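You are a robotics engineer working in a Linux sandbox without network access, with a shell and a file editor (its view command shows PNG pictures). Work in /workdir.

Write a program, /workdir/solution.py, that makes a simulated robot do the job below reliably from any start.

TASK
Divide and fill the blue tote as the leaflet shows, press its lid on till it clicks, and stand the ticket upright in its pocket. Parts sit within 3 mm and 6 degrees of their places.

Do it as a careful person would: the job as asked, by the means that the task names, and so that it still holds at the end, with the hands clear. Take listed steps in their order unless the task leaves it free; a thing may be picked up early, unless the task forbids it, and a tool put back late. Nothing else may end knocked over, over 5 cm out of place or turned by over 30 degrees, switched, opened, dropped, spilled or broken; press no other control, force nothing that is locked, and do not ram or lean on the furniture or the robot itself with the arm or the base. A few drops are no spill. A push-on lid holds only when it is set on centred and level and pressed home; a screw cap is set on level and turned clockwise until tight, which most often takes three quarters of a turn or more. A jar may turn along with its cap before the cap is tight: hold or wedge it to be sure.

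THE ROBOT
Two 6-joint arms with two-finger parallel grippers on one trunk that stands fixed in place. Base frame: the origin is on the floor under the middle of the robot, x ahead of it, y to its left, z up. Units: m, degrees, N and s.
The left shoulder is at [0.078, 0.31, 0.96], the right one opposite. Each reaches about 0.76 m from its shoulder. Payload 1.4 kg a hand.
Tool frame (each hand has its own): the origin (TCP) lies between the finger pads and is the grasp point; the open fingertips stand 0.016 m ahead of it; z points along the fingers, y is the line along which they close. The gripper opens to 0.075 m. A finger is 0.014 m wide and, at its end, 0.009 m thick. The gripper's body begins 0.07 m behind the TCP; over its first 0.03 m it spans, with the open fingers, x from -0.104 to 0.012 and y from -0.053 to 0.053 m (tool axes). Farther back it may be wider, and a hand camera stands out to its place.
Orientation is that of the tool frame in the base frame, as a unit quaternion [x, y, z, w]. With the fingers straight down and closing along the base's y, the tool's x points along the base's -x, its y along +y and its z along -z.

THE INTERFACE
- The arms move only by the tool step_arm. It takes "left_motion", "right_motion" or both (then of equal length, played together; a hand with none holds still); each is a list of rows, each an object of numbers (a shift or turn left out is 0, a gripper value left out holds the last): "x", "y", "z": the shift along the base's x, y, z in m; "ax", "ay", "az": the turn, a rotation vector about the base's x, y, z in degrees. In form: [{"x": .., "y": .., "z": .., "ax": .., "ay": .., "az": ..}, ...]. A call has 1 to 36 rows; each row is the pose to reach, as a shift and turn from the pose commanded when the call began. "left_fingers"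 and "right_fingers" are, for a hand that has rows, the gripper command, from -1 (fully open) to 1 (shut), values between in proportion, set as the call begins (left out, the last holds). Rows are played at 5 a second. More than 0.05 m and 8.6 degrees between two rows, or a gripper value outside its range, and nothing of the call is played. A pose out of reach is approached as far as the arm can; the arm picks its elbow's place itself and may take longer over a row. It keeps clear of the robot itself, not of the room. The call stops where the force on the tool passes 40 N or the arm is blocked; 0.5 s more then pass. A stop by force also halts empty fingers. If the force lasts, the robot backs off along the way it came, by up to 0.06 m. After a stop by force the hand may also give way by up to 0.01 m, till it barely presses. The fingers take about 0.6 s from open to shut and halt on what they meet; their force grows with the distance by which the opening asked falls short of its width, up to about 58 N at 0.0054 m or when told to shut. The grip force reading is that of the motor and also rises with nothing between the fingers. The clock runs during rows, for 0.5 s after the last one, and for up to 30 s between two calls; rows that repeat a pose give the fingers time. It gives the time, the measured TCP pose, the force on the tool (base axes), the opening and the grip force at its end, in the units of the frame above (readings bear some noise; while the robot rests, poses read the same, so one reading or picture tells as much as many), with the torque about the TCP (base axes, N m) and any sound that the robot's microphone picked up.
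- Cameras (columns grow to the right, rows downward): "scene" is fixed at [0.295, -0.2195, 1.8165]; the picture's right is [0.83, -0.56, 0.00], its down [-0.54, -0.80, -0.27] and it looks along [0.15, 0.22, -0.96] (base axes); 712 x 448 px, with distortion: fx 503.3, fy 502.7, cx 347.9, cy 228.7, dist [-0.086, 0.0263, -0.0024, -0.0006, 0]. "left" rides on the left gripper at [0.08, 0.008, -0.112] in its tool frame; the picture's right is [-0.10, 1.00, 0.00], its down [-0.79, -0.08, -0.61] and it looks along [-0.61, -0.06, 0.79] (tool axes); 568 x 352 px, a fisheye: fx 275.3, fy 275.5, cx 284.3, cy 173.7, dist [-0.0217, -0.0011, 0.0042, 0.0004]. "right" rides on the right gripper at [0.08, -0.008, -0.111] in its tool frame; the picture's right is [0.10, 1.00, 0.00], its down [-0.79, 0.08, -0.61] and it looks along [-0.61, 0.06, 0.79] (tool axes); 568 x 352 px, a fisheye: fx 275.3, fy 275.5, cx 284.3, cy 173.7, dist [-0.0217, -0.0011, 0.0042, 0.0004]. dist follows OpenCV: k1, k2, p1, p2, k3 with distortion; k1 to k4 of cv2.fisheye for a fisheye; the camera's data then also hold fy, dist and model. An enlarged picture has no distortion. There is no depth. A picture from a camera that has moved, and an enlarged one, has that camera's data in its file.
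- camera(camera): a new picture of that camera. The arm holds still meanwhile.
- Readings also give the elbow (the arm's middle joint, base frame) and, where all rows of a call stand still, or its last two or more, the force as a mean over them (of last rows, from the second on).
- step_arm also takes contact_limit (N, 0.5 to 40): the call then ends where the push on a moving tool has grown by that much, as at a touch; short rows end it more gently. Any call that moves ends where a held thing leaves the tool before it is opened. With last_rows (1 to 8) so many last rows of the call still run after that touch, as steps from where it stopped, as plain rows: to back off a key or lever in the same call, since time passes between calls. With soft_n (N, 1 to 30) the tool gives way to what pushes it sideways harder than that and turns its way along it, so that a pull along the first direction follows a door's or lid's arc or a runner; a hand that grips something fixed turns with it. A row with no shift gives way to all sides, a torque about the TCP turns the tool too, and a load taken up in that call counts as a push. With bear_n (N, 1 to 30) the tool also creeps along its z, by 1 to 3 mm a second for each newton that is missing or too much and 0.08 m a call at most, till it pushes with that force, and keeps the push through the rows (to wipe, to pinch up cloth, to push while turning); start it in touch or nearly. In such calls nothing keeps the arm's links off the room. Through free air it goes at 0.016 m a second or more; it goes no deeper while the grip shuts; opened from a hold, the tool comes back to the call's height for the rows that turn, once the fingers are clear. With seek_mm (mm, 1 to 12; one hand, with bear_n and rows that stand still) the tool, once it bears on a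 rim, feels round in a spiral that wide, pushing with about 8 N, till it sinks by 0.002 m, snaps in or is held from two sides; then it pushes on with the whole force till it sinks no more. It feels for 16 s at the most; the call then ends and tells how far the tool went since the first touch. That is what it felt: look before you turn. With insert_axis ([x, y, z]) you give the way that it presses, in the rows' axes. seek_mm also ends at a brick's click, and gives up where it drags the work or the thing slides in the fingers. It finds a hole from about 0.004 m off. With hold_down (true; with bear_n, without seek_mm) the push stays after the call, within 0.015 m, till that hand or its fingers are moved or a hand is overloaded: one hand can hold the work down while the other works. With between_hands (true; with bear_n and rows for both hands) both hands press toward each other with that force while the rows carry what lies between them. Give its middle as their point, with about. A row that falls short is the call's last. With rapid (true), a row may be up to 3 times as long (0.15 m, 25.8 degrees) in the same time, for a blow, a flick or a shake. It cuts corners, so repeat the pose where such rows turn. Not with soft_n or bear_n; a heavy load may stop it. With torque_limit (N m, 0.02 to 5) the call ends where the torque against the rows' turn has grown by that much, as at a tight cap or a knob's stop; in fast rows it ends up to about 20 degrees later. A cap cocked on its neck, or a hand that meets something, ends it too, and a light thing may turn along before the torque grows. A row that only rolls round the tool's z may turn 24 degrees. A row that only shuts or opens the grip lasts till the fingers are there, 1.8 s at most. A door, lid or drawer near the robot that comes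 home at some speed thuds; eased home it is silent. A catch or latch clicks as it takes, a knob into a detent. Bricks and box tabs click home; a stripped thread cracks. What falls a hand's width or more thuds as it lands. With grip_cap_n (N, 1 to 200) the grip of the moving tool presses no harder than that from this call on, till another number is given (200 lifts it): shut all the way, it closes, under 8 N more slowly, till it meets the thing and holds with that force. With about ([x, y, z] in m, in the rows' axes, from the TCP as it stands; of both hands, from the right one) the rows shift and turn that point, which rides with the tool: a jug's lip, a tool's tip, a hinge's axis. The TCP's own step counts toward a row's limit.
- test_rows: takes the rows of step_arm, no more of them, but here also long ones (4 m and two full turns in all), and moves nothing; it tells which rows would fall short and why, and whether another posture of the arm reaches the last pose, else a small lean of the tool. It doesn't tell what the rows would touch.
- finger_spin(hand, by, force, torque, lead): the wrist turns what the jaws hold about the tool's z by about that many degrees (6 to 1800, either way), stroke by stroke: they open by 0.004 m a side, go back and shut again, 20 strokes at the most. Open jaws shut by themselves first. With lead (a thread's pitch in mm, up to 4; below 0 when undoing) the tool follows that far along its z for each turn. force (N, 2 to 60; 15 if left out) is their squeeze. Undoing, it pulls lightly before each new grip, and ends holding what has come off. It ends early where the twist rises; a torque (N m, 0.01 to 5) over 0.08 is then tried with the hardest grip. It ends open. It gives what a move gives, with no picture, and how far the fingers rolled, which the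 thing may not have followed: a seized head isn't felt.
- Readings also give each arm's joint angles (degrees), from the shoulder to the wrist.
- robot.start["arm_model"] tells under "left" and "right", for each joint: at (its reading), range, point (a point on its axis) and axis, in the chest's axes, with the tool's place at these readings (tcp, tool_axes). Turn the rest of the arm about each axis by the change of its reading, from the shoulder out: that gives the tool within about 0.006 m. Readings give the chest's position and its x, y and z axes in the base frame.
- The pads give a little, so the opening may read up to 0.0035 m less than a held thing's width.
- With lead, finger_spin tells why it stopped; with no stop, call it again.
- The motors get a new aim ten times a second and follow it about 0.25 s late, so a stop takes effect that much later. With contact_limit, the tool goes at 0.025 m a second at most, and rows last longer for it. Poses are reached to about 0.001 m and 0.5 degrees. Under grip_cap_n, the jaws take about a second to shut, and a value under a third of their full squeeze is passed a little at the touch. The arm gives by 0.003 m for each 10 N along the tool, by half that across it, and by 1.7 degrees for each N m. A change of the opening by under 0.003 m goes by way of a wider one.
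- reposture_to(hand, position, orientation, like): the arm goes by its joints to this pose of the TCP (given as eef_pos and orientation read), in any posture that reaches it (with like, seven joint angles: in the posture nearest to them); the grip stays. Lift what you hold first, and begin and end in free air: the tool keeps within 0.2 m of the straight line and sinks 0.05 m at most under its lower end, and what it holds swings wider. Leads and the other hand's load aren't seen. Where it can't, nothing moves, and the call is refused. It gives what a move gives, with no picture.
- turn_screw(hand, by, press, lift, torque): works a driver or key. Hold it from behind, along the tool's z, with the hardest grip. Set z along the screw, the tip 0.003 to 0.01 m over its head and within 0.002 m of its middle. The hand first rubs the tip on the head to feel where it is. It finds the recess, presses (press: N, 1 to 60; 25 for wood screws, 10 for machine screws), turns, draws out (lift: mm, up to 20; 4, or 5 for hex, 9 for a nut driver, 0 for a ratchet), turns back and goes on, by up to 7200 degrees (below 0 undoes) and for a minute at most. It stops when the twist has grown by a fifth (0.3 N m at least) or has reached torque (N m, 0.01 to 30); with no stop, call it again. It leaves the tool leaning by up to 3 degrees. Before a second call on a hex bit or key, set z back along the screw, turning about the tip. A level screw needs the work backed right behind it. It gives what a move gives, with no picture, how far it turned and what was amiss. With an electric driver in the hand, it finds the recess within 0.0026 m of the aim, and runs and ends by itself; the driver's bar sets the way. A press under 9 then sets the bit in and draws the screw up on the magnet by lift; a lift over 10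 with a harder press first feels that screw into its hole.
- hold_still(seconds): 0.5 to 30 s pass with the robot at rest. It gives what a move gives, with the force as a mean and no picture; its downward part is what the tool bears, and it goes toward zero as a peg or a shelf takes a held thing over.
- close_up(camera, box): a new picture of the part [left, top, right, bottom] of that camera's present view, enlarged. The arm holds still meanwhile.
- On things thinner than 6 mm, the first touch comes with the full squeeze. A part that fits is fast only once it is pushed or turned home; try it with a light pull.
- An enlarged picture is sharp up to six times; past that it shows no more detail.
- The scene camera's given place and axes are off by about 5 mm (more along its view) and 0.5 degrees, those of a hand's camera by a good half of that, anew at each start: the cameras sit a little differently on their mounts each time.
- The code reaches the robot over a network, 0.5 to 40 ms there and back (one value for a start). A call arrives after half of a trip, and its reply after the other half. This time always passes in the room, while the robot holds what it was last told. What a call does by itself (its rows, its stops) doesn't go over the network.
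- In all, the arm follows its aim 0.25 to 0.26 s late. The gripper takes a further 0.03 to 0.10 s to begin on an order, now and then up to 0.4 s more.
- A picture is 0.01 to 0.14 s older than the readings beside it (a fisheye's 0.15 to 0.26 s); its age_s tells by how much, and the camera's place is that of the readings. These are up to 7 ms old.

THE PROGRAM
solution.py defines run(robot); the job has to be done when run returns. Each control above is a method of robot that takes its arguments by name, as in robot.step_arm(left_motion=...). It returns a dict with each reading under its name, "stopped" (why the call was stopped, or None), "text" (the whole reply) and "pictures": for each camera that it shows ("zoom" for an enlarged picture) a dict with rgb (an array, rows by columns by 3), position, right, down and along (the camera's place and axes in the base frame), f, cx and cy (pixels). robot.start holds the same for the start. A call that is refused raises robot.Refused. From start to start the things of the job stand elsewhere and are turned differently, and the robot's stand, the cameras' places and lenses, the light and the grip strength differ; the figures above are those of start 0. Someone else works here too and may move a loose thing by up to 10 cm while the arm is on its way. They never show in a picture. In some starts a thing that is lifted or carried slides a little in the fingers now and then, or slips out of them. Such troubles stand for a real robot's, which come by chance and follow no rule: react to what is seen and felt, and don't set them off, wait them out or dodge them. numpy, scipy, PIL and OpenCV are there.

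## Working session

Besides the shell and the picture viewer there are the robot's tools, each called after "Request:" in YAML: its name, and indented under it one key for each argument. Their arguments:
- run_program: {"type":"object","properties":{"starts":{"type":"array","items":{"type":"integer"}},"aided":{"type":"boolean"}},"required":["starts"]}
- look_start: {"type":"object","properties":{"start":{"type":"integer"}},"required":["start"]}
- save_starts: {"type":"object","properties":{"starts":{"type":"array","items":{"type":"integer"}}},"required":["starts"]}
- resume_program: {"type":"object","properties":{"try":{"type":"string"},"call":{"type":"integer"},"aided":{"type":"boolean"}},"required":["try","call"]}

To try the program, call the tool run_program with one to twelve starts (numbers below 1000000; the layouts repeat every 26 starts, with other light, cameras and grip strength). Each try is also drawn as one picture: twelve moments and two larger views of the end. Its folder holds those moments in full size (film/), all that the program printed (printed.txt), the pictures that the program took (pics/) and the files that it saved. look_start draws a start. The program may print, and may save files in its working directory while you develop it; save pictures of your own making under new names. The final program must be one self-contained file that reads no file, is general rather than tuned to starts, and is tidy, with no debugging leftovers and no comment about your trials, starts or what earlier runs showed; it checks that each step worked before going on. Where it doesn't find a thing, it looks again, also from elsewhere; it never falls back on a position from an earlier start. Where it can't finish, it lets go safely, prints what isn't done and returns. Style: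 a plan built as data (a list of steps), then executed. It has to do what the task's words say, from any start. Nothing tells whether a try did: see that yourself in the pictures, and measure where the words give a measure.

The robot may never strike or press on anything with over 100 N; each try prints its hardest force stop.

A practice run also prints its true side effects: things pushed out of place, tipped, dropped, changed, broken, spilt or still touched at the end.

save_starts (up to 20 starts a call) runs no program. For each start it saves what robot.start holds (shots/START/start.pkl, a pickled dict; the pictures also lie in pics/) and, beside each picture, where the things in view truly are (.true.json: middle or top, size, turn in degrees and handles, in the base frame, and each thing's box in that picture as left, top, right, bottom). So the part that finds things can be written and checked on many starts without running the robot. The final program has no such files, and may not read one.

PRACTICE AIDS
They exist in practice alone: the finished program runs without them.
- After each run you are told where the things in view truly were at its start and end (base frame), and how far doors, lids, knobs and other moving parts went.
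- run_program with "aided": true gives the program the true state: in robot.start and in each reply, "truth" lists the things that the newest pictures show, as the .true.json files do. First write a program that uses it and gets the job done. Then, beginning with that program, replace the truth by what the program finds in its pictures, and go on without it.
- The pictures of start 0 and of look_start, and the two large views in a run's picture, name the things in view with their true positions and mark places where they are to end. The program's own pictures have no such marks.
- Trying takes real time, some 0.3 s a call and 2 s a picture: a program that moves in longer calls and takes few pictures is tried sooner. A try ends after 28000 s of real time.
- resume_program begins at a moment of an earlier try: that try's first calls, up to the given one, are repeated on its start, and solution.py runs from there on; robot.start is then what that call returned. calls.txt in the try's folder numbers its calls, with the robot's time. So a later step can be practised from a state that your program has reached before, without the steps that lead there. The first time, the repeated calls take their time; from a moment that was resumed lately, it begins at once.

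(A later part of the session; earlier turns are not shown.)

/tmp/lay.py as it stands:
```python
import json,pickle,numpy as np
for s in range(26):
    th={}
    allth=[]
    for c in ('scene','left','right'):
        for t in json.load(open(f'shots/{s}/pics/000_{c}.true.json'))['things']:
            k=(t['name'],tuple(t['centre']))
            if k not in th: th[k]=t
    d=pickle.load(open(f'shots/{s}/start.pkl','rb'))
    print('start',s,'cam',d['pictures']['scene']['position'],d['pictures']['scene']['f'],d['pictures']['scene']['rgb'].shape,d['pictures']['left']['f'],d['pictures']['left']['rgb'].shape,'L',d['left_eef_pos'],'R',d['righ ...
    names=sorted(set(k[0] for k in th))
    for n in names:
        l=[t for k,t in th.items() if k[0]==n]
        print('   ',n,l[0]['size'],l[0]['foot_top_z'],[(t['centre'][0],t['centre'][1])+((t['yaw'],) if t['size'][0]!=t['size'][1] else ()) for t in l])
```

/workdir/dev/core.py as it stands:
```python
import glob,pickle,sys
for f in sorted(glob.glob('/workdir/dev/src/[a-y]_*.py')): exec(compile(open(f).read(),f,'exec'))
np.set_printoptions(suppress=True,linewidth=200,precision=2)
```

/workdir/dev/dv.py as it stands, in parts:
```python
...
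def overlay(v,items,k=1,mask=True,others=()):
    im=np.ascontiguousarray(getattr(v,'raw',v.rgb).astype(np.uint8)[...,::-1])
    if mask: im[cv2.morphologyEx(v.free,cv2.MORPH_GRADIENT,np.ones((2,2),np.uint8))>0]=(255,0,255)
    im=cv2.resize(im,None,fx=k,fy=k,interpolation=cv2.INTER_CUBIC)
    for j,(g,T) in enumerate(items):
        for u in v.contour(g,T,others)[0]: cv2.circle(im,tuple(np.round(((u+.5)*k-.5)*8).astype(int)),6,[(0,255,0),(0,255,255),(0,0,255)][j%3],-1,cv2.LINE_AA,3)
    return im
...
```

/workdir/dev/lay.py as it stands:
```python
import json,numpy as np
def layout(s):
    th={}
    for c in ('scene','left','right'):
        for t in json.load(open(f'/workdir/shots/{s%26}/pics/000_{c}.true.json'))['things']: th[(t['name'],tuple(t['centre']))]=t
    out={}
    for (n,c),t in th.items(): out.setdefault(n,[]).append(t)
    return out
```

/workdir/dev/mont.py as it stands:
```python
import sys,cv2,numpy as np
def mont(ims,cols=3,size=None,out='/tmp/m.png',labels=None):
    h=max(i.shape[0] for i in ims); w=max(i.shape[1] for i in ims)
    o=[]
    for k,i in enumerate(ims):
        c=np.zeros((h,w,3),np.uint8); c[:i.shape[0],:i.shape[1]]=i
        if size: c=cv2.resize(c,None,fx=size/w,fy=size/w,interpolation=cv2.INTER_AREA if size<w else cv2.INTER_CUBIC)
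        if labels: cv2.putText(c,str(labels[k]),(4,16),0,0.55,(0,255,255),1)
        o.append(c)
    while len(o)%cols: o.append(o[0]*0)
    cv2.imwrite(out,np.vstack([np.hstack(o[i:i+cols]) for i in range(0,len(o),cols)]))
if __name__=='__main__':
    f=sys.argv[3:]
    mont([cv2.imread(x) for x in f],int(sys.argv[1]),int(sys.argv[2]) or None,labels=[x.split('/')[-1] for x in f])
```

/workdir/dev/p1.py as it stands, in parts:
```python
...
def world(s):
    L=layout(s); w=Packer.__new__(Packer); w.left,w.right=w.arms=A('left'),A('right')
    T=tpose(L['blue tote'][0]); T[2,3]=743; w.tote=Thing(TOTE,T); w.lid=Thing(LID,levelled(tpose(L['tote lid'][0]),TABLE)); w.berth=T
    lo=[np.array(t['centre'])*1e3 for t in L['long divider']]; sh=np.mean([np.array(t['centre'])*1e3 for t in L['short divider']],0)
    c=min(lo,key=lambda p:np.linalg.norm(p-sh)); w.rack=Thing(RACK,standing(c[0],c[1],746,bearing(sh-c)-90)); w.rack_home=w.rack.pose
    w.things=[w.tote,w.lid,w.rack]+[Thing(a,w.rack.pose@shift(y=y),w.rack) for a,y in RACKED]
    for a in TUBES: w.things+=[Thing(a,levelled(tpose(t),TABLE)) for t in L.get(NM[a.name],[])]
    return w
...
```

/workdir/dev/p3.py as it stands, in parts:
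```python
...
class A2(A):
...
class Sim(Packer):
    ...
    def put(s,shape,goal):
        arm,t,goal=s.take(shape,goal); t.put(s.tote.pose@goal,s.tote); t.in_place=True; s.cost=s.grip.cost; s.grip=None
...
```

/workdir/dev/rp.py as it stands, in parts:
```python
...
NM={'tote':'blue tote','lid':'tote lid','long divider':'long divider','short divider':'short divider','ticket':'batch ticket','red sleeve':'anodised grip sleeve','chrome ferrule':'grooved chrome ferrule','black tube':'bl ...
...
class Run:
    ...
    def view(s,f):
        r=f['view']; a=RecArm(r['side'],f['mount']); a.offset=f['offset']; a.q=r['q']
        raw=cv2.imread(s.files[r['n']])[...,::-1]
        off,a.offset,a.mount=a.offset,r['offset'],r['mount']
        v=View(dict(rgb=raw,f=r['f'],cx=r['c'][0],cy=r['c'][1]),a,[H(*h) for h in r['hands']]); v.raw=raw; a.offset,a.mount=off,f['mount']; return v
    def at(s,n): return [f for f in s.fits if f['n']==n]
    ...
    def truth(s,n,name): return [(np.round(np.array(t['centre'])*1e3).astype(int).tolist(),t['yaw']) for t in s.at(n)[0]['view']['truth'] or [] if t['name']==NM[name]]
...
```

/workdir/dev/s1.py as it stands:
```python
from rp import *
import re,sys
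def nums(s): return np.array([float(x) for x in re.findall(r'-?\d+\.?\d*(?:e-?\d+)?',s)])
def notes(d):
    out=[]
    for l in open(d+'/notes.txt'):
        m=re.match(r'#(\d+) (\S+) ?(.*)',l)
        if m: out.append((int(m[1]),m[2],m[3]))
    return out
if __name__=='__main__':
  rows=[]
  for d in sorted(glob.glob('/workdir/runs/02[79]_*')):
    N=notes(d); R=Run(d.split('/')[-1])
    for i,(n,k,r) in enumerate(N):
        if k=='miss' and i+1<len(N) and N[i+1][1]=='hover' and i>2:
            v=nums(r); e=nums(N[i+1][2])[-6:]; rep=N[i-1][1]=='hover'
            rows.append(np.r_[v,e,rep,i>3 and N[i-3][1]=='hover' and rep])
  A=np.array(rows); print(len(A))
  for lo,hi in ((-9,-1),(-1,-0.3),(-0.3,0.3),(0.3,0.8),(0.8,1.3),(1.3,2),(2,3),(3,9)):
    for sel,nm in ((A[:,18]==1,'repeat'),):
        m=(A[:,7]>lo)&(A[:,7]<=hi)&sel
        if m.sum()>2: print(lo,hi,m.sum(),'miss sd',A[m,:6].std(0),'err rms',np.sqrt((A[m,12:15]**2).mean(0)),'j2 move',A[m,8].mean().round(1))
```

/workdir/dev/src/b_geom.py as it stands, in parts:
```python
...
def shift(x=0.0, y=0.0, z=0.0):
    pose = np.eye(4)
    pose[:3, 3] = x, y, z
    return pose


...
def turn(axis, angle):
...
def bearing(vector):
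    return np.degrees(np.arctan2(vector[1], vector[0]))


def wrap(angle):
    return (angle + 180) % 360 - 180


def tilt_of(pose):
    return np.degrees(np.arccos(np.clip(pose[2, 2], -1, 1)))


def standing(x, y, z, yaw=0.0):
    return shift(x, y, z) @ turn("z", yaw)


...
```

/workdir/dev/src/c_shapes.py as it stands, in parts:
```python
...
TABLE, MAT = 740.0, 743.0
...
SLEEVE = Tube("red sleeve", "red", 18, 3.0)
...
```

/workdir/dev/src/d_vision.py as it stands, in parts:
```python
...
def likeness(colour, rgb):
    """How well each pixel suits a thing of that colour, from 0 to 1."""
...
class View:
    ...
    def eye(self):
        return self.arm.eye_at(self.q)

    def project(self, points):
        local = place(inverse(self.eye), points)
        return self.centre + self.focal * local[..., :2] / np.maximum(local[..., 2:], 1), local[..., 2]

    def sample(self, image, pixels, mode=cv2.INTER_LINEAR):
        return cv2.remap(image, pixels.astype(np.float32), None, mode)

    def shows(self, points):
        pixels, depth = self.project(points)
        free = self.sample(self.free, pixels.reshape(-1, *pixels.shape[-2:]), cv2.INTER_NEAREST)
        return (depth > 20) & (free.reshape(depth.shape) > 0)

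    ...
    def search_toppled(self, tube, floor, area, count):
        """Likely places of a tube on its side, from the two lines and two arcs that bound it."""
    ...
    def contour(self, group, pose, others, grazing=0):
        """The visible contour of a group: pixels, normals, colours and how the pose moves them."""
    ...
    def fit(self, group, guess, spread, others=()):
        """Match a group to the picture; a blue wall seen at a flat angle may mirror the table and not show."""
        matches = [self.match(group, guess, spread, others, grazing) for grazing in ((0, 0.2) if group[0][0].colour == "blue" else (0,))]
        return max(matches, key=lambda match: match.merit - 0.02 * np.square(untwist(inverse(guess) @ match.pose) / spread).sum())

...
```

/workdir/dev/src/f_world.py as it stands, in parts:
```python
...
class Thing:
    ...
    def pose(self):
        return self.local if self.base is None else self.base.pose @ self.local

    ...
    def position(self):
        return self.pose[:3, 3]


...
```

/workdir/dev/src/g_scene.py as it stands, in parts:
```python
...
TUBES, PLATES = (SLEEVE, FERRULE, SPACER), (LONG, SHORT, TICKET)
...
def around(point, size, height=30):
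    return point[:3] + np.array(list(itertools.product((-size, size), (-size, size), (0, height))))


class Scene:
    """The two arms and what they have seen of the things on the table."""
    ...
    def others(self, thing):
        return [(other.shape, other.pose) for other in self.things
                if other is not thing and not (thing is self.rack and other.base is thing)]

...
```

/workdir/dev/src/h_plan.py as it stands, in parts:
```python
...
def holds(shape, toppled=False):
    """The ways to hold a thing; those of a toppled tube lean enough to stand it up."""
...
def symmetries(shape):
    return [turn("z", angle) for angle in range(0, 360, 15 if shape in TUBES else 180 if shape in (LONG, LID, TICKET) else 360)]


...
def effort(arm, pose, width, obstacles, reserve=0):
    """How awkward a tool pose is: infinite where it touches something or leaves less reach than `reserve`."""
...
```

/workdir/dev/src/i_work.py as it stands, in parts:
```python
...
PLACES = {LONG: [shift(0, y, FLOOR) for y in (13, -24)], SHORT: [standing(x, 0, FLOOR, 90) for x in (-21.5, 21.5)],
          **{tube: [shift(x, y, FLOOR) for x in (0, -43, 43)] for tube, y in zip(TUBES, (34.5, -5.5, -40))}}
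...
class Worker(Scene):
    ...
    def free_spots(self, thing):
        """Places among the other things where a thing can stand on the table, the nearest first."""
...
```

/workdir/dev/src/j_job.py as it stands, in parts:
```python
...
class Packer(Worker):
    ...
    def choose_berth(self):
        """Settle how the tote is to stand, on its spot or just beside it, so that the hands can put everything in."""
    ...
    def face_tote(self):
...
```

View /tmp/m.png

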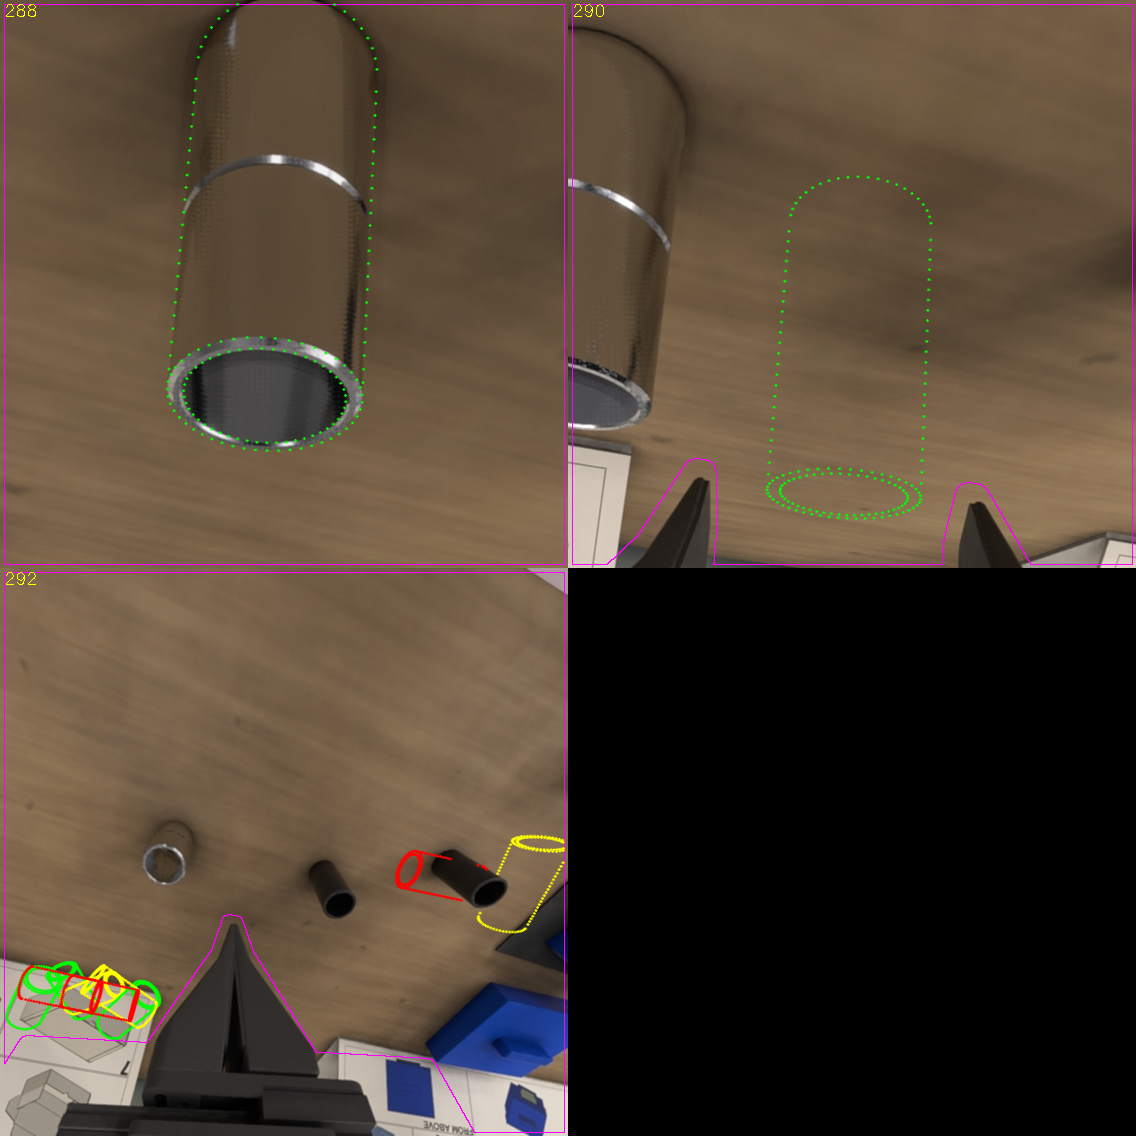

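```bash
cd /workdir/dev && cat p3.py | head -80; cat dv.py | head -40; grep -n "TAKE\|RELAY\|FOUND\|DROP" ../runs/034_start106/notes.txt | tail -12
```

```text
from p1 import *
import time
rng=None
class A2(A):
    def lift(s,h): pass
    def drag(s,pose): s.q=s.joints(shift(*rng.normal(0,2,2))@pose)
class Sim(Packer):
    def fetch(s,grip):
        t=grip.thing; t.put(t.pose@grip.start,t.base); grip.arm.q=grip.arm.joints(t.pose@grip.hold.pose); grip.arm.target=grip.arm.pose; t.put(t.pose,grip.arm); s.grip=grip
    def set_down(s,spot): t=s.grip.thing; t.put(spot@standing(*rng.normal(0,4,2),0,rng.normal(0,2))); s.grip=None
    def turn_tote(s,arm,angle): s.tote.put(standing(*s.berth[:2,3]+rng.normal(0,5,2),743,bearing(s.tote.pose[:,0])+angle+rng.normal(0,2.5)))
    def put(s,shape,goal):
        arm,t,goal=s.take(shape,goal); t.put(s.tote.pose@goal,s.tote); t.in_place=True; s.cost=s.grip.cost; s.grip=None
def disturb(w,shape):
    ts=[t for t in w.things if t.shape is shape and t.base is None]
    t=ts[rng.integers(len(ts))]
    for _ in range(50):
        a=rng.uniform(0,6.28); p=shift(*rng.uniform(40,100)*np.array([np.cos(a),np.sin(a)]))@t.pose
        if clearance(place(p,t.shape.top_edge()[0]*[1,1,.2]),w.others(t))>20 and apart(p,w.tote.pose)>110 and w.berth[0,3]-90<p[0,3]<xmax and min(np.hypot(*(p[:2,3]-arm_base(k)[:2])) for k in (1,-1))<700: t.put(p); return t
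if __name__=='__main__':
  for seed in eval(sys.argv[1]):
    rng=np.random.default_rng(seed); w=world(seed); w.__class__=Sim; log=[]
    core.note=lambda *a: log.append('%s:%s'%(a[0],a[1] if a[0]=='RELAY' or len(a)>2 else '')) if a[0] in('RELAY','DRAW') and len(a)>2 else None
    for a in w.arms: a.__class__=A2; a.offset=rng.normal(0,1.2,6)
    xmax=max(t.position[0] for t in w.things)+10
    t0=time.time(); costs=[]; hit=rng.integers(4,14)
    try:
        w.choose_berth(); w.face_tote(); w.ready_lid()
        for i,step in enumerate(PLAN[4:17]+[(0,0,LID,LID_PLACE)]):
            if i==hit and seed>=26: t=disturb(w,step[2]); log.append('moved:%s'%(t and (t.name,np.round(t.position[:2]))if t else None,))
            w.put(*step[2:]); costs.append(w.cost)
        w.tote.shape=CLOSED; w.things=[t for t in w.things if t.base is not w.tote]
        w.put(TICKET,cornered(w.far_end(w.tote.pose),28,20)); costs.append(w.cost); r='ok'
    except Trouble as e: r='FAIL %s step %d'%(e,len(costs))
    print(seed,r,'max %.1f@%d'%(max(costs or [0]),np.argmax(costs or [0])),log,'%ds'%(time.time()-t0),flush=True)
from core import *
from mont import mont
from lay import layout
MOUNT={'left':twist([79.9,7.7,-111.5,-28.43,-31.34,91.76]),'right':twist([80.2,-7.9,-111.5,-30.58,-27.72,81.10])}
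def q6(r,h): q=r[h+'_joint angles']; return np.array([q[0],q[1],q[3],q[4],q[5],q[6]])
class FakeArm:
    def __init__(s,r,h): s.sign=1 if h=='left' else -1; s.q=q6(r,h); s.width=r[h+'_width']*1e3; s.mount=MOUNT[h]; s.offset=np.zeros(6)
    def eye_at(s,q): return forward(s.sign,q+s.offset)@s.mount
    @property
    def pose(s): return forward(s.sign,s.q+s.offset)
def oldviews(run):
    log=pickle.load(open(f'/workdir/runs/{run}/log.pkl','rb')); V={}
    for i,(n,k,r) in enumerate(log):
        if 'left_eef_pos' in r: last=r
        if n=='close_up' and k['camera']!='scene':
            a=FakeArm(last,k['camera']); V[i]=View(r['pictures']['zoom'],a,[a]); V[i].raw=r['pictures']['zoom']['rgb']; V[i].truth=r.get('truth')
    names=sorted(int(f.split('/')[-1][:3]) for f in glob.glob(f'/workdir/runs/{run}/pics/*zoom.png'))
    return dict(zip(names,V.values()))
def overlay(v,items,k=1,mask=True,others=()):
    im=np.ascontiguousarray(getattr(v,'raw',v.rgb).astype(np.uint8)[...,::-1])
    if mask: im[cv2.morphologyEx(v.free,cv2.MORPH_GRADIENT,np.ones((2,2),np.uint8))>0]=(255,0,255)
    im=cv2.resize(im,None,fx=k,fy=k,interpolation=cv2.INTER_CUBIC)
    for j,(g,T) in enumerate(items):
        for u in v.contour(g,T,others)[0]: cv2.circle(im,tuple(np.round(((u+.5)*k-.5)*8).astype(int)),6,[(0,255,0),(0,255,255),(0,0,255)][j%3],-1,cv2.LINE_AA,3)
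    return im
def one(s): return [(s,np.eye(4))]
def tpose(t):
    T=standing(t['centre'][0]*1e3,t['centre'][1]*1e3,t['foot_top_z'][0]*1e3,t['yaw'])
    return T@shift(y=5.5) if t['name']=='blue tote' else T
def show(T): return np.r_[T[:3,3],untwist(turn('z',-bearing(T[:,0]))@T)[3:5],bearing(T[:,0])]
def ortho(v,T,axis,val,ra,rb,s=8,gamma=0.7,grid=5):
    import v0
    return v0.ortho(dict(rgb=v.raw,f=v.focal,cx=v.centre[0],cy=v.centre[1]),(lambda M:(M.__setitem__((slice(0,3),3),M[:3,3]/1e3),M)[1])(inverse(v.eye)@T),axis,val,ra,rb,s,gamma,grid)
class RecArm:
    def __init__(s,side,mount): s.side=side; s.sign=1 if side=='left' else -1; s.mount=s.nominal_mount=mount; s.offset=np.zeros(6)
    def eye_at(s,q): return forward(s.sign,q+s.offset)@s.mount
    @property
    def pose(s): return forward(s.sign,s.q+s.offset)
def recviews(run):
    log=pickle.load(open(f'/workdir/runs/{run}/log.pkl','rb')); A={}; V=[]
62:#94 TAKE short divider left 10 4.8
83:#119 TAKE short divider left 10 4.8
108:#148 TAKE red sleeve right 22 1.8
139:#183 TAKE red sleeve right 22 3.0
149:#194 DROP red sleeve [ 588.4 -243.5  816.1] [ 358.6 -108.5   75.3]
151:#196 FOUND red sleeve [ 601.3 -355.6  758. ] [  12.9 -112.1   18. ] 90 [(0.66, 167)]
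152:#196 TAKE red sleeve left 28 3.2
160:#206 DROP red sleeve [ 308.  -218.1  824.7] [ 120.2 -258.4   82.5]
162:#208 FOUND red sleeve [ 305.5 -218.7  740. ] [-2.5 -0.7  0. ] 0 [(0.76, 166)]
163:#208 TAKE red sleeve left 28 3.3
168:#214 FOUND red sleeve [ 364.5 -172.2  740. ] [57.3 44.2 -0.4] 0 [(0.74, 151)]
170:#214 TAKE red sleeve left 22 2.8
```

View /workdir/runs/034_start106/film.png

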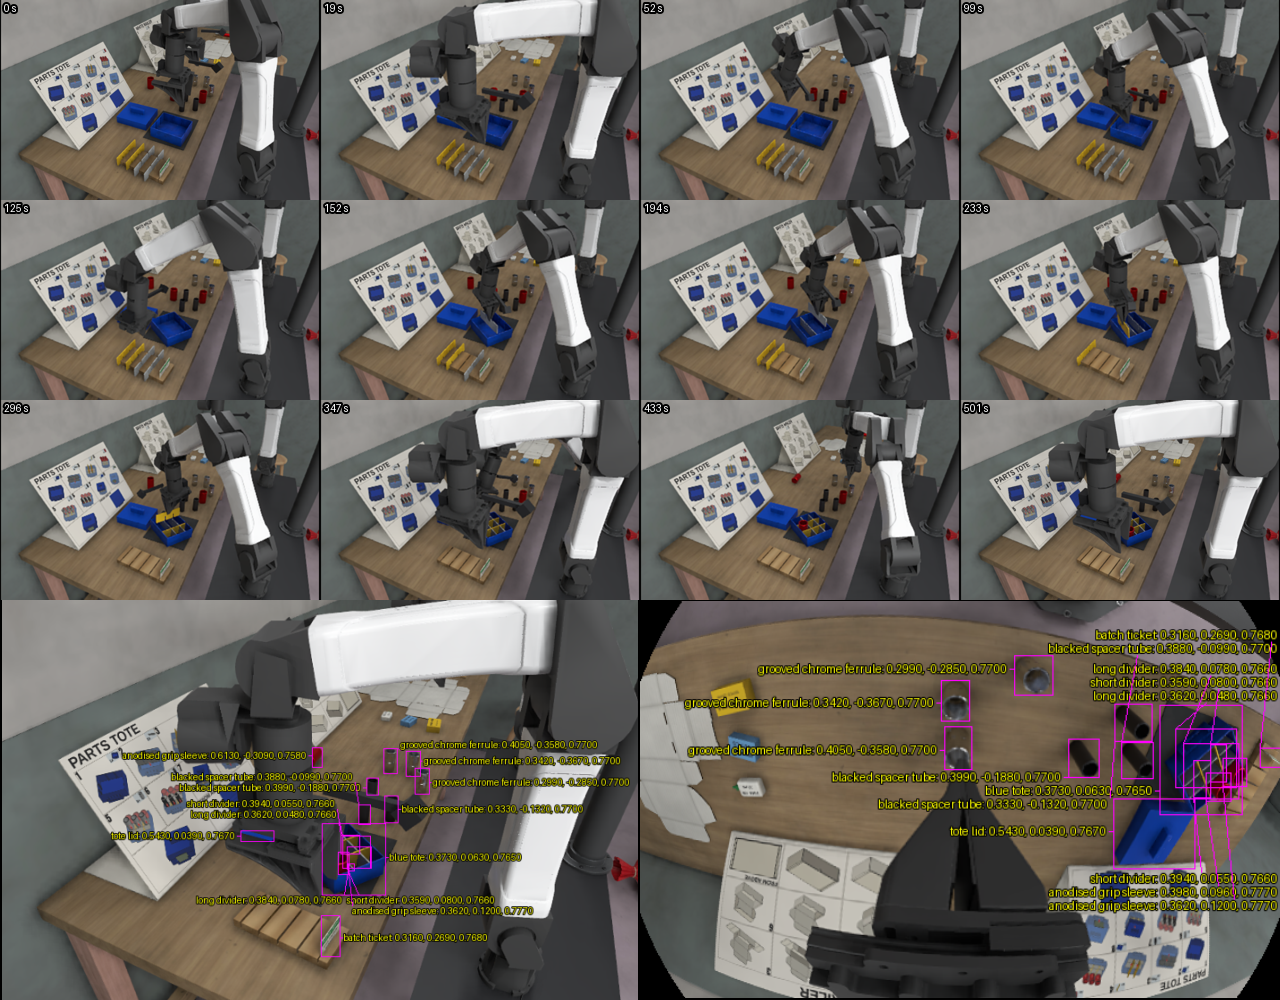

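```bash
cd /workdir/dev && cat p1.py | head -40; cat core.py; cat > t41.py <<'E'
from p3 import *
import p3
p3.rng=np.random.default_rng(0)
w=world(2); w.__class__=Sim
core.note=lambda *a: None
for a in w.arms: a.__class__=A2
w.choose_berth(); w.face_tote()
t=[t for t in w.things if t.shape is SLEEVE and t.position[0]>590][0]
goal=w.tote.pose@PLACES[SLEEVE][2]
for p in [(601,-355),(613,-309)]:
  for yaw in range(0,180,30):
    t.put(standing(*p,740,yaw)@SLEEVE.toppled)
    row=[]
    for arm in w.arms:
      for hold in holds(SLEEVE,True):
        ends=symmetries(SLEEVE); starts=ends+[way@shift(z=60)@turn('x',180) for way in ends]
        row.append(min(effort(arm,t.pose@way@hold.pose,hold.opening,w.others(t)) for way in starts))
    print(p,yaw,np.round(row[8:],1))
print([ (np.round(s[:2,3]).tolist()) for s in list(w.free_spots(t))[:60:5]])
E
python3 t41.py
```

```text
from rp import *
import core, sys
def note(*a): pass
core.note=note
class A(Arm):
    def __init__(s,side): s.side=side; s.sign=1 if side=='left' else -1; s.offset=np.zeros(6); s.mount=MOUNT[side]
def world(s):
    L=layout(s); w=Packer.__new__(Packer); w.left,w.right=w.arms=A('left'),A('right')
    T=tpose(L['blue tote'][0]); T[2,3]=743; w.tote=Thing(TOTE,T); w.lid=Thing(LID,levelled(tpose(L['tote lid'][0]),TABLE)); w.berth=T
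    lo=[np.array(t['centre'])*1e3 for t in L['long divider']]; sh=np.mean([np.array(t['centre'])*1e3 for t in L['short divider']],0)
    c=min(lo,key=lambda p:np.linalg.norm(p-sh)); w.rack=Thing(RACK,standing(c[0],c[1],746,bearing(sh-c)-90)); w.rack_home=w.rack.pose
    w.things=[w.tote,w.lid,w.rack]+[Thing(a,w.rack.pose@shift(y=y),w.rack) for a,y in RACKED]
    for a in TUBES: w.things+=[Thing(a,levelled(tpose(t),TABLE)) for t in L.get(NM[a.name],[])]
    return w
if __name__=='__main__':
  for s in range(26):
    w=world(s); arm=w.left; out=[]
    def cost(pose,part): return min(h.cost+effort(arm,pose@part.local@h.pose,h.opening,[]) for h in holds(part.shape))
    P=[p for p in w.things if p.base is w.rack]; P.sort(key=lambda p:p.local[1,3])
    print(s,np.round([cost(w.rack.pose,p) for p in P],1),end=' ')
    if max(cost(w.rack.pose,p) for p in P[1:])>3:
        print([(way,sense*angle,round(max(cost(pose,p) for p in P[2:]),1),round(clearance(place(pose,RACK.top_edge()[0]),w.others(w.rack)))) for way,angle in DRAWS for sense in (-1,1) for pose in [w.rack_home@shift(y=-way)@turn('z',sense*angle)]],end='')
    print()
import glob,pickle,sys
for f in sorted(glob.glob('/workdir/dev/src/[a-y]_*.py')): exec(compile(open(f).read(),f,'exec'))
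np.set_printoptions(suppress=True,linewidth=200,precision=2)
(601, -355) 0 [inf inf inf inf inf inf inf inf]
(601, -355) 30 [1.7 1.7 1.6 1.6 inf inf inf inf]
(601, -355) 60 [2.  2.  2.  2.  2.3 2.3 2.3 2.3]
(601, -355) 90 [inf inf inf inf inf inf inf inf]
(601, -355) 120 [1.8 1.8 1.8 1.8 inf inf inf inf]
(601, -355) 150 [1.6 1.6 1.6 1.6 inf inf inf inf]
(613, -309) 0 [1.4 1.4 1.4 1.4 inf inf inf inf]
(613, -309) 30 [1.6 1.6 1.6 1.6 inf inf inf inf]
(613, -309) 60 [2.  2.  1.9 1.9 2.5 2.6 2.5 2.6]
(613, -309) 90 [inf inf inf inf inf inf inf inf]
(613, -309) 120 [1.9 1.9 1.9 1.9 2.7 2.8 2.7 2.8]
(613, -309) 150 [3.7 1.8 inf 2.3 inf inf inf inf]
[[632.0, -327.0], [612.0, -347.0], [592.0, -307.0], [612.0, -267.0], [592.0, -267.0], [552.0, -327.0], [552.0, -287.0], [552.0, -267.0], [532.0, -287.0], [612.0, -207.0], [512.0, -347.0], [572.0, -207.0]]
```

```bash
cd /workdir/runs && grep -H "DROP\|FOUND" 0[2-3]*/notes.txt | cut -c1-150 | tail -50; ls | wc -l
```

```text
027_start48/notes.txt:#94 FOUND rack [ 0.3  0.8  0.5  3.7  0.4 -0.2]
027_start48/notes.txt:#107 FOUND rack [-0.1  1.1  3.7  8.3 -0.5 -0. ]
027_start48/notes.txt:#113 FOUND rack [ 0.6  0.2 -0.2  5.7  0.1 -0. ]
027_start48/notes.txt:#124 FOUND rack [-1.2 -0.5 -4.1  2.5  0.2  0.1]
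027_start48/notes.txt:#134 FOUND rack [ 0.2 -0.8 -4.3  2.3  0.1 -0.1]
027_start48/notes.txt:#149 FOUND rack [ 0.2  0.6 -0.   4.9  0.1  0.1]
027_start48/notes.txt:#165 FOUND rack [ 1.1  0.5 -1.8  3.  -1.   0. ]
027_start48/notes.txt:#186 FOUND rack [-1.9 -1.8  0.1 -1.9  0.3 -0.1]
027_start48/notes.txt:#196 FOUND rack [ 0.6  0.  -0.  -1.8  0.2  0. ]
027_start48/notes.txt:#203 FOUND rack [ 0.1  1.6  3.7  8.2 -0.4 -0.1]
027_start48/notes.txt:#209 FOUND rack [ 0.9 -1.4  0.   3.7  0.1 -0. ]
029_start52/notes.txt:#39 FOUND tote [480.5 -18.8 742.9] [ 27.  -13.4  -0.4] 0 [(0.99, 529), (0.99, 529)]
029_start52/notes.txt:#231 DROP red sleeve [405.1 119.5 823. ] [-127.4   41.5   80.6]
029_start61/notes.txt:#305 DROP chrome ferrule [486.1  16.1 860. ] [-131.   126.2  115.1]
029_start61/notes.txt:#326 FOUND chrome ferrule [ 711.6 -348.9  755. ] [ 225.4 -365.1   15. ] 90 [(0.75, 168)]
029_start75/notes.txt:#121 DROP short divider [500.2 183.5 823.3] [-22.9  -4.9  79.8]
029_start75/notes.txt:#124 FOUND short divider [498.4 179.5 740. ] [-1.7 -4.   0. ] 0 [(0.84, 146)]
030_start29/notes.txt:#128 DROP red sleeve [ 550.6 -309.5  820.3] [375.4 -86.3  75.3]
030_start29/notes.txt:#130 FOUND red sleeve [ 551.2 -310.8  740. ] [ 0.6 -1.3  0. ] 0 [(0.79, 166)]
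030_start29/notes.txt:#163 DROP red sleeve [ 423.  -200.4  822.4] [ 212.8 -119.9   81.8]
030_start29/notes.txt:#165 FOUND red sleeve [ 419.9 -190.7  758. ] [-3.   9.7 18. ] 90 [(0.83, 167)]
030_start55/notes.txt:#158 FOUND red sleeve [ 356.3 -149.4  740. ] [-75.4  53.2   0. ] 0 [(0.76, 165)]
032_start106/notes.txt:#176 DROP red sleeve [ 308.1 -218.6  826.3] [-194.   206.3   81.7]
032_start106/notes.txt:#178 FOUND red sleeve [ 295.5 -209.5  758. ] [-12.6   9.1  18. ] 90 [(0.68, 167)]
032_start106/notes.txt:#191 DROP red sleeve [ 593.9 -244.8  820.3] [-376.7  -15.1   77.1]
032_start106/notes.txt:#193 FOUND red sleeve [ 591.2 -251.3  740. ] [-2.7 -6.5  0. ] 0 [(0.74, 166)]
032_start106/notes.txt:#201 DROP red sleeve [ 579.  -253.5  814.7] [-375.5    2.1   71.4]
032_start106/notes.txt:#203 FOUND red sleeve [ 580.5 -223.9  758. ] [ 1.5 29.7 18. ] 90 [(0.67, 167)]
032_start111/notes.txt:#265 DROP chrome ferrule [ 223.5 -281.8  826. ] [-267.   216.4   80.3]
032_start111/notes.txt:#272 FOUND chrome ferrule [ 219.1 -279.7  740. ] [-4.4  2.   0. ] 0 [(0.52, 166), (0.59, 167)]
032_start111/notes.txt:#334 FOUND black tube [ 534.  -149.7  740. ] [ 39.6 -81.6   2.5] 0 [(0.78, 166)]
032_start117/notes.txt:#343 FOUND tote [294.1 -19.4 741.1] [-0.5  1.2  0.1] 6 [(0.93, 410)]
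032_start117/notes.txt:#348 FOUND tote [293.2 -20.5 740.6] [-0.9 -1.  -0.5] 5 [(0.89, 409)]
032_start117/notes.txt:#353 FOUND tote [293.8 -19.9 740.9] [0.6 0.6 0.2] 6 [(0.93, 418)]
032_start117/notes.txt:#358 FOUND tote [293.1 -19.6 741.2] [-0.7  0.3  0.3] 6 [(0.93, 418)]
032_start117/notes.txt:#363 FOUND tote [293.5 -19.8 740.7] [ 0.4 -0.2 -0.5] 6 [(0.93, 414)]
032_start123/notes.txt:#348 FOUND black tube [ 601.4 -148.4  740. ] [ 73.  -13.9   2. ] 0 [(0.73, 141)]
033_start105/notes.txt:#450 FOUND lid [368.6 260.6 740. ] [ 19.5  56.  -45.6] 0 [(0.93, 106)]
033_start111/notes.txt:#299 FOUND chrome ferrule [ 230.  -226.3  740. ] [15.1 56.6  0. ] 0 [(0.63, 166)]
033_start29/notes.txt:#167 DROP red sleeve [ 427.2 -203.2  825.8] [ 175.6 -168.    83.1]
033_start29/notes.txt:#169 FOUND red sleeve [ 431.4 -198.2  758. ] [ 4.2  5.  18. ] 90 [(0.64, 167)]
033_start29/notes.txt:#175 FOUND red sleeve [ 477.4 -110.7  740. ] [-86.5  -5.4   3.3] 0 [(0.8, 164)]
033_start29/notes.txt:#276 DROP chrome ferrule [ 325.  -348.   828.5] [ 184.2 -345.7   82.5]
033_start29/notes.txt:#283 FOUND chrome ferrule [ 336.4 -324.3  755. ] [11.3 23.6 15. ] 90 [(0.46, 167)]
034_start106/notes.txt:#194 DROP red sleeve [ 588.4 -243.5  816.1] [ 358.6 -108.5   75.3]
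034_start106/notes.txt:#196 FOUND red sleeve [ 601.3 -355.6  758. ] [  12.9 -112.1   18. ] 90 [(0.66, 167)]
034_start106/notes.txt:#206 DROP red sleeve [ 308.  -218.1  824.7] [ 120.2 -258.4   82.5]
034_start106/notes.txt:#208 FOUND red sleeve [ 305.5 -218.7  740. ] [-2.5 -0.7  0. ] 0 [(0.76, 166)]
034_start106/notes.txt:#214 FOUND red sleeve [ 364.5 -172.2  740. ] [57.3 44.2 -0.4] 0 [(0.74, 151)]
034_start128/notes.txt:#292 FOUND chrome ferrule [ 661.9 -300.1  755. ] [184.4 -93.9  15.6] 90 [(0.66, 165), (0.75, 168)]
85
```

```bash
cd /workdir/dev && ls ../shots | wc -l; python3 - <<'E'
import glob,cv2
from mont import mont
fs=sorted(glob.glob('/workdir/shots/*/pics/*scene.png'),key=lambda p:int(p.split('/')[3]))[:42]
mont([cv2.imread(f) for f in fs],7,210,labels=[f.split('/')[3] for f in fs])
E
```

```text
26
```

View /tmp/m.png

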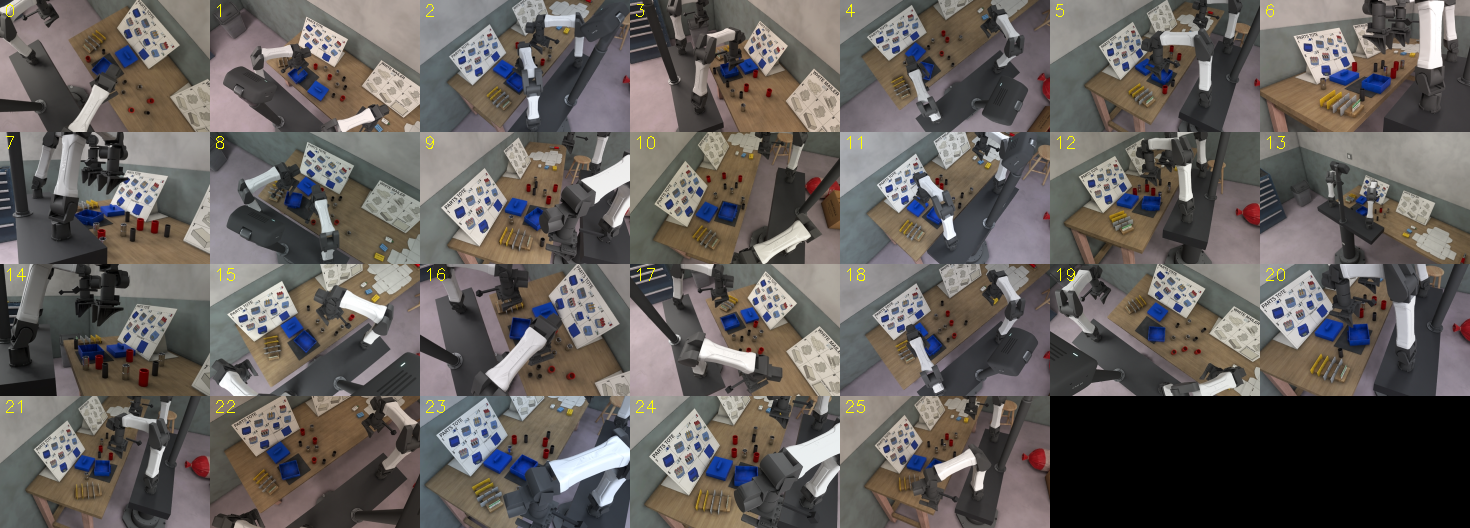

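```bash
cd /workdir/dev && cat > t42.py <<'E'
from rp import *
def paper(v,G,pose):
    px,nm,_,_,depth=v.contour(G,pose,[])
    low=v.rgb.min(2); wood=likeness('wood',v.rgb[::4,::4])>0.5
    beside=v.sample(low,(px+nm*(4*v.focal/depth)[:,None])[None])[0]
    ref=np.median(low[::4,::4][wood]) if wood.any() else 255
    return np.median(beside)/ref, wood.mean()
out=[]
for name in sorted(glob.glob('/workdir/runs/03[0-4]*')+glob.glob('/workdir/runs/029*')):
    try: r=Run(name.split('/')[-1])
    except Exception as e: continue
    cache={}
    for f in r.fits:
        if f['G'][0][0] in TUBES and f['score']>0.42 and f['points']>90 and tuple(f['spread'])==(3,3,4,1.5,1.5,5):
            if f['n'] not in cache: cache={f['n']:r.view(f)}
            v=cache[f['n']]; v.arm.offset,v.arm.mount=f['offset'],f['mount']
            p=(f['pose']@f['G'][0][1]@shift(z=30))[:3,3]
            tr=[np.linalg.norm((np.array(t['centre'])*1e3-p)[:2]) for t in f['view']['truth'] or [] if t['name'] in [NM[s.name] for s in TUBES]]
            a,w=paper(v,f['G'],f['pose'])
            out.append((min(tr,default=999),a,w,f['score'],f['name'],name[-12:],f['n'],tilt_of(f['G'][0][1])>45,np.round(p)))
pickle.dump(out,open('/tmp/paper.pkl','wb'))
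T=[o for o in out if o[0]<40]; F=[o for o in out if o[0]>=40]
print(len(T),np.percentile([o[1] for o in T],[0,50,95,99,100]),np.percentile([o[2] for o in out],[0,5,50]))
for o in sorted(T,key=lambda o:-o[1])[:6]: print('T',*[np.round(x,2) if isinstance(x,float) else x for x in o])
for o in sorted(F,key=lambda o:-o[3])[:40]: print('F',*[np.round(x,2) if isinstance(x,(float,np.floating)) else x for x in o])
E
python3 t42.py
```

```text
1497 [0.15 0.73 0.85 0.89 0.96] [0.18 0.33 0.5 ]
T 14.27 0.95897377 0.39 0.5 chrome ferrule 032_start108 10 False [571. 252. 769.]
T 9.69 0.9544963 0.42 0.44 chrome ferrule /033_start29 10 False [276.  68. 772.]
T 13.92 0.95437866 0.38 0.57 chrome ferrule s/031_start4 10 False [569. 248. 770.]
T 7.28 0.9488668 0.41 0.44 chrome ferrule /029_start55 10 False [274.  69. 771.]
T 10.39 0.9049986 0.42 0.59 chrome ferrule /029_start61 43 False [593. 254. 770.]
T 11.89 0.9039672 0.42 0.59 chrome ferrule /029_start62 6 False [397. -59. 769.]
F 204.1 1.75 0.74 0.75 chrome ferrule 034_start128 292 True [ 662. -270.  755.]
F 175.18 1.75 0.78 0.75 chrome ferrule /029_start61 326 True [ 711. -319.  756.]
F 67.66 0.85 0.31 0.46 chrome ferrule /029_start61 316 True [428. 375. 802.]
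F 208.58 1.98 0.78 0.45 chrome ferrule /029_start61 326 True [ 731. -361.  800.]
F 182.72 1.29 0.63 0.45 chrome ferrule 032_start111 272 True [ 207. -459.  800.]
F 245.47 1.3 0.62 0.44 chrome ferrule 033_start111 299 True [ 198. -465.  799.]
F 514.84 1.28 0.42 0.44 chrome ferrule s/031_start2 6 False [831. 237. 769.]
F 339.41 1.13 0.32 0.44 black tube 032_start111 4 False [182. 194. 771.]
F 363.2 1.86 0.65 0.44 chrome ferrule /029_start61 325 True [790. 259. 799.]
F 319.3 1.28 0.32 0.44 chrome ferrule /030_start29 7 False [831. 225. 769.]
F 52.72 0.31 0.52 0.43 chrome ferrule /029_start61 318 True [471. 223. 803.]
F 502.01 1.4 0.33 0.43 chrome ferrule 033_start128 7 False [852. 435. 769.]
F 502.01 1.4 0.33 0.43 chrome ferrule 033_start128 7 False [852. 435. 769.]
F 341.9 1.35 0.32 0.42 chrome ferrule /033_start29 7 False [849. 244. 770.]
F 313.49 2.16 0.5 0.42 chrome ferrule /029_start61 323 True [ 727. -524.  757.]
F 319.43 1.34 0.37 0.42 chrome ferrule /030_start29 6 False [831. 225. 769.]
```

```bash
cd /workdir/dev && cat cases.py | head -50; cat > t43.py <<'E'
from rp import *
r=Run('033_start29')
ims=[]
for n in (277,279,281,283,285,287):
    F=[f for f in r.at(n) if f['score']>0.3]
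    print(n,[(round(f['score'],2),f['points'],np.round((f['pose']@f['G'][0][1]@shift(z=30))[:3,3]).tolist(),tilt_of(f['G'][0][1])>45) for f in F], r.truth(n,'chrome ferrule') if r.at(n) else '')
    if r.at(n): ims.append(cv2.imread(r.files[n]))
mont(ims,3,480)
E
python3 t43.py
```

```text
from s1 import *
def cases():
    out=[]
    for d in sorted(glob.glob('/workdir/runs/031_*')):
        R=None
        for n,k,r in notes(d):
            if k=='CASE':
                R=R or Run(d.split('/')[-1]); ns=[int(x) for x in nums(r)]; out.append((R,r.split('[')[0].strip(),ns))
    return out
if __name__=='__main__':
    C=cases(); ims=[]; L=[]
    for i,(R,name,ns) in enumerate(C):
        im=cv2.imread(R.files[ns[-1] if len(ns)<3 else ns[1]]); h,w=im.shape[:2]; ims.append(cv2.resize(im[:int(h*.8)],None,fx=300/w,fy=300/w,interpolation=cv2.INTER_AREA)[:230]); L.append('%d %s'%(i,name))
    mont(ims,7,labels=L)
277 [] 
279 [] 
281 [] 
283 [(0.51, 137, [316.0, -205.0, 771.0], np.False_), (0.32, 165, [339.0, -269.0, 768.0], np.False_), (0.35, 139, [366.0, -246.0, 770.0], np.False_), (0.34, 167, [177.0, -540.0, 770.0], np.False_), (0.41, 90, [353.0, -281.0, 758.0], np.True_), (0.38, 141, [337.0, -273.0, 795.0], np.True_), (0.34, 166, [208.0, -534.0, 801.0], np.True_)] [([356, -286, 755], 159.0), ([316, -196, 770], -109.0), ([378, 43, 777], 146.0)]
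285 [(0.57, 166, [316.0, -204.0, 771.0], np.False_)] [([356, -286, 755], 159.0), ([316, -196, 770], -109.0), ([378, 43, 777], 146.0)]
287 [(0.64, 166, [316.0, -204.0, 771.0], np.False_)] [([356, -286, 755], 159.0), ([316, -196, 770], -109.0), ([378, 43, 777], 146.0)]
```

View /tmp/m.png

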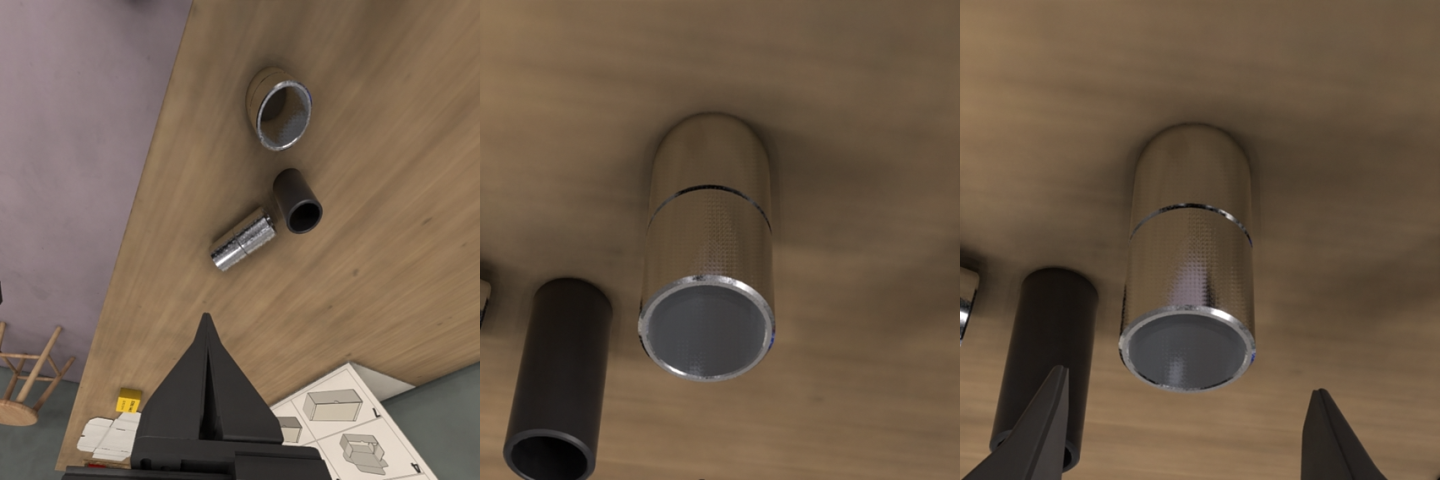

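```bash
cd /workdir/dev && cat > t44.py <<'E'
from rp import *
import core
# all views with a lying tube in truth
S={NM[s.name]:s for s in TUBES}; out=[]
for name in sorted(glob.glob('/workdir/runs/03[0-4]*')+glob.glob('/workdir/runs/029*')):
    try: r=Run(name.split('/')[-1])
    except Exception as e: continue
    seen=set()
    for f in r.fits:
        if f['n'] in seen: continue
        seen.add(f['n'])
        for t in f['view']['truth'] or []:
            if t['name'] in S and abs(t['centre'][2]*1e3-740-S[t['name']].radius)<1.5:
                v=r.view(f); p=np.array(t['centre'])*1e3
                if v.shows(around(p,32,0)).all(): out.append((name.split('/')[-1],f['n'],t['name'],p,t['yaw'],np.linalg.norm(v.eye[:3,3]-p)))
pickle.dump(out,open('/tmp/lying.pkl','wb'))
import collections
print(collections.Counter((o[0],o[2],tuple(np.round(o[3][:2]/20))) for o in out))
E
python3 t44.py | cut -c1-2500
```

```text
Counter({('031_start4', 'grooved chrome ferrule', (np.float64(27.0), np.float64(11.0))): 8, ('029_start61', 'grooved chrome ferrule', (np.float64(22.0), np.float64(-2.0))): 6, ('031_start5', 'blacked spacer tube', (np.float64(21.0), np.float64(-0.0))): 4, ('031_start2', 'grooved chrome ferrule', (np.float64(21.0), np.float64(-6.0))): 3, ('034_start106', 'anodised grip sleeve', (np.float64(31.0), np.float64(-15.0))): 3, ('030_start29', 'anodised grip sleeve', (np.float64(20.0), np.float64(-8.0))): 2, ('031_start1', 'blacked spacer tube', (np.float64(31.0), np.float64(0.0))): 2, ('031_start5', 'blacked spacer tube', (np.float64(20.0), np.float64(-5.0))): 2, ('032_start106', 'anodised grip sleeve', (np.float64(30.0), np.float64(-9.0))): 2, ('033_start29', 'anodised grip sleeve', (np.float64(22.0), np.float64(-8.0))): 2, ('033_start29', 'grooved chrome ferrule',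 (np.float64(18.0), np.float64(-14.0))): 2, ('031_start1', 'grooved chrome ferrule', (np.float64(26.0), np.float64(13.0))): 1, ('031_start5', 'anodised grip sleeve', (np.float64(23.0), np.float64(-3.0))): 1, ('032_start106', 'anodised grip sleeve', (np.float64(14.0), np.float64(-9.0))): 1})
```

```bash
cd /workdir/dev && cat > t45.py <<'E'
from rp import *
import core
S={NM[s.name]:s for s in TUBES}
w=Scene.__new__(Scene); ims=[]; L=[]; R={}
for name,n,kind,p,yaw,d in pickle.load(open('/tmp/lying.pkl','rb')):
    s=S[kind]
    if s is SLEEVE: continue
    r=R.get(name) or R.setdefault(name,Run(name)); v=r.view(r.at(n)[0])
    G=[(s,s.toppled)]
    poses=v.search_toppled(s,TABLE,p[:2]+[[-200],[200]],6)
    M=[v.fit(G,q,(3,3,4,1.5,1.5,5)) for q in poses]
    good=[m for m in M if np.hypot(*(m.pose[:2,3]-p[:2]))<38 and abs(wrap(2*(bearing(m.pose[:,0])-yaw)))<40]
    bad=[m.score for m in M if m not in good]
    m=max(good,key=lambda m:m.merit) if good else None
    print(name,n,s.name,round(d),m and '%.2f %d'%(m.score,m.points),m and np.round(m.pose[:3,3]-p+[0,0,s.radius]),m and round(wrap(2*(bearing(m.pose[:,0])-yaw))/2),'bad %.2f'%max(bad,default=0))
    c=v.project((m.pose[:3,3]+[0,0,15] if m else p)[None])[0][0]; k=v.focal/d*55
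    im=overlay(v,[(G,m.pose)] if m else [],2,False)
    A=np.float32([[100/k/2,0,100-100/k*c[0]],[0,100/k/2,100-100/k*c[1]]]); ims.append(cv2.warpAffine(im,A,(200,200))); L.append('%s %d'%(name[-7:],n))
mont(ims,7,labels=L)
E
python3 t45.py
```

```text
029_start61 307 chrome ferrule 300 None None None bad 0.42
029_start61 309 chrome ferrule 239 None None None bad 0.33
029_start61 315 chrome ferrule 525 None None None bad 0.36
029_start61 318 chrome ferrule 558 None None None bad 0.35
029_start61 322 chrome ferrule 475 None None None bad 0.37
029_start61 325 chrome ferrule 511 None None None bad 0.28
031_start1 134 black tube 345 None None None bad 0.71
031_start1 134 chrome ferrule 386 None None None bad 0.38
031_start1 137 black tube 355 None None None bad 0.71
031_start2 152 chrome ferrule 275 None None None bad 0.33
031_start2 154 chrome ferrule 253 None None None bad 0.37
031_start2 168 chrome ferrule 528 None None None bad 0.43
031_start4 191 chrome ferrule 291 None None None bad 0.43
031_start4 193 chrome ferrule 261 None None None bad 0.47
031_start4 196 chrome ferrule 291 None None None bad 0.39
031_start4 213 chrome ferrule 317 None None None bad 0.89
031_start4 226 chrome ferrule 411 None None None bad 0.56
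031_start4 228 chrome ferrule 339 None None None bad 0.34
031_start4 246 chrome ferrule 328 None None None bad 0.65
031_start4 251 chrome ferrule 269 None None None bad 0.51
031_start5 77 black tube 292 None None None bad 0.79
031_start5 79 black tube 263 0.36 167 [ 19. -11.  -6.] -15 bad 0.65
031_start5 93 black tube 299 None None None bad 0.80
031_start5 95 black tube 281 None None None bad 0.75
031_start5 115 black tube 333 None None None bad 0.38
031_start5 128 black tube 371 None None None bad 0.83
033_start29 278 chrome ferrule 299 None None None bad 0.47
033_start29 283 chrome ferrule 266 None None None bad 0.51
```

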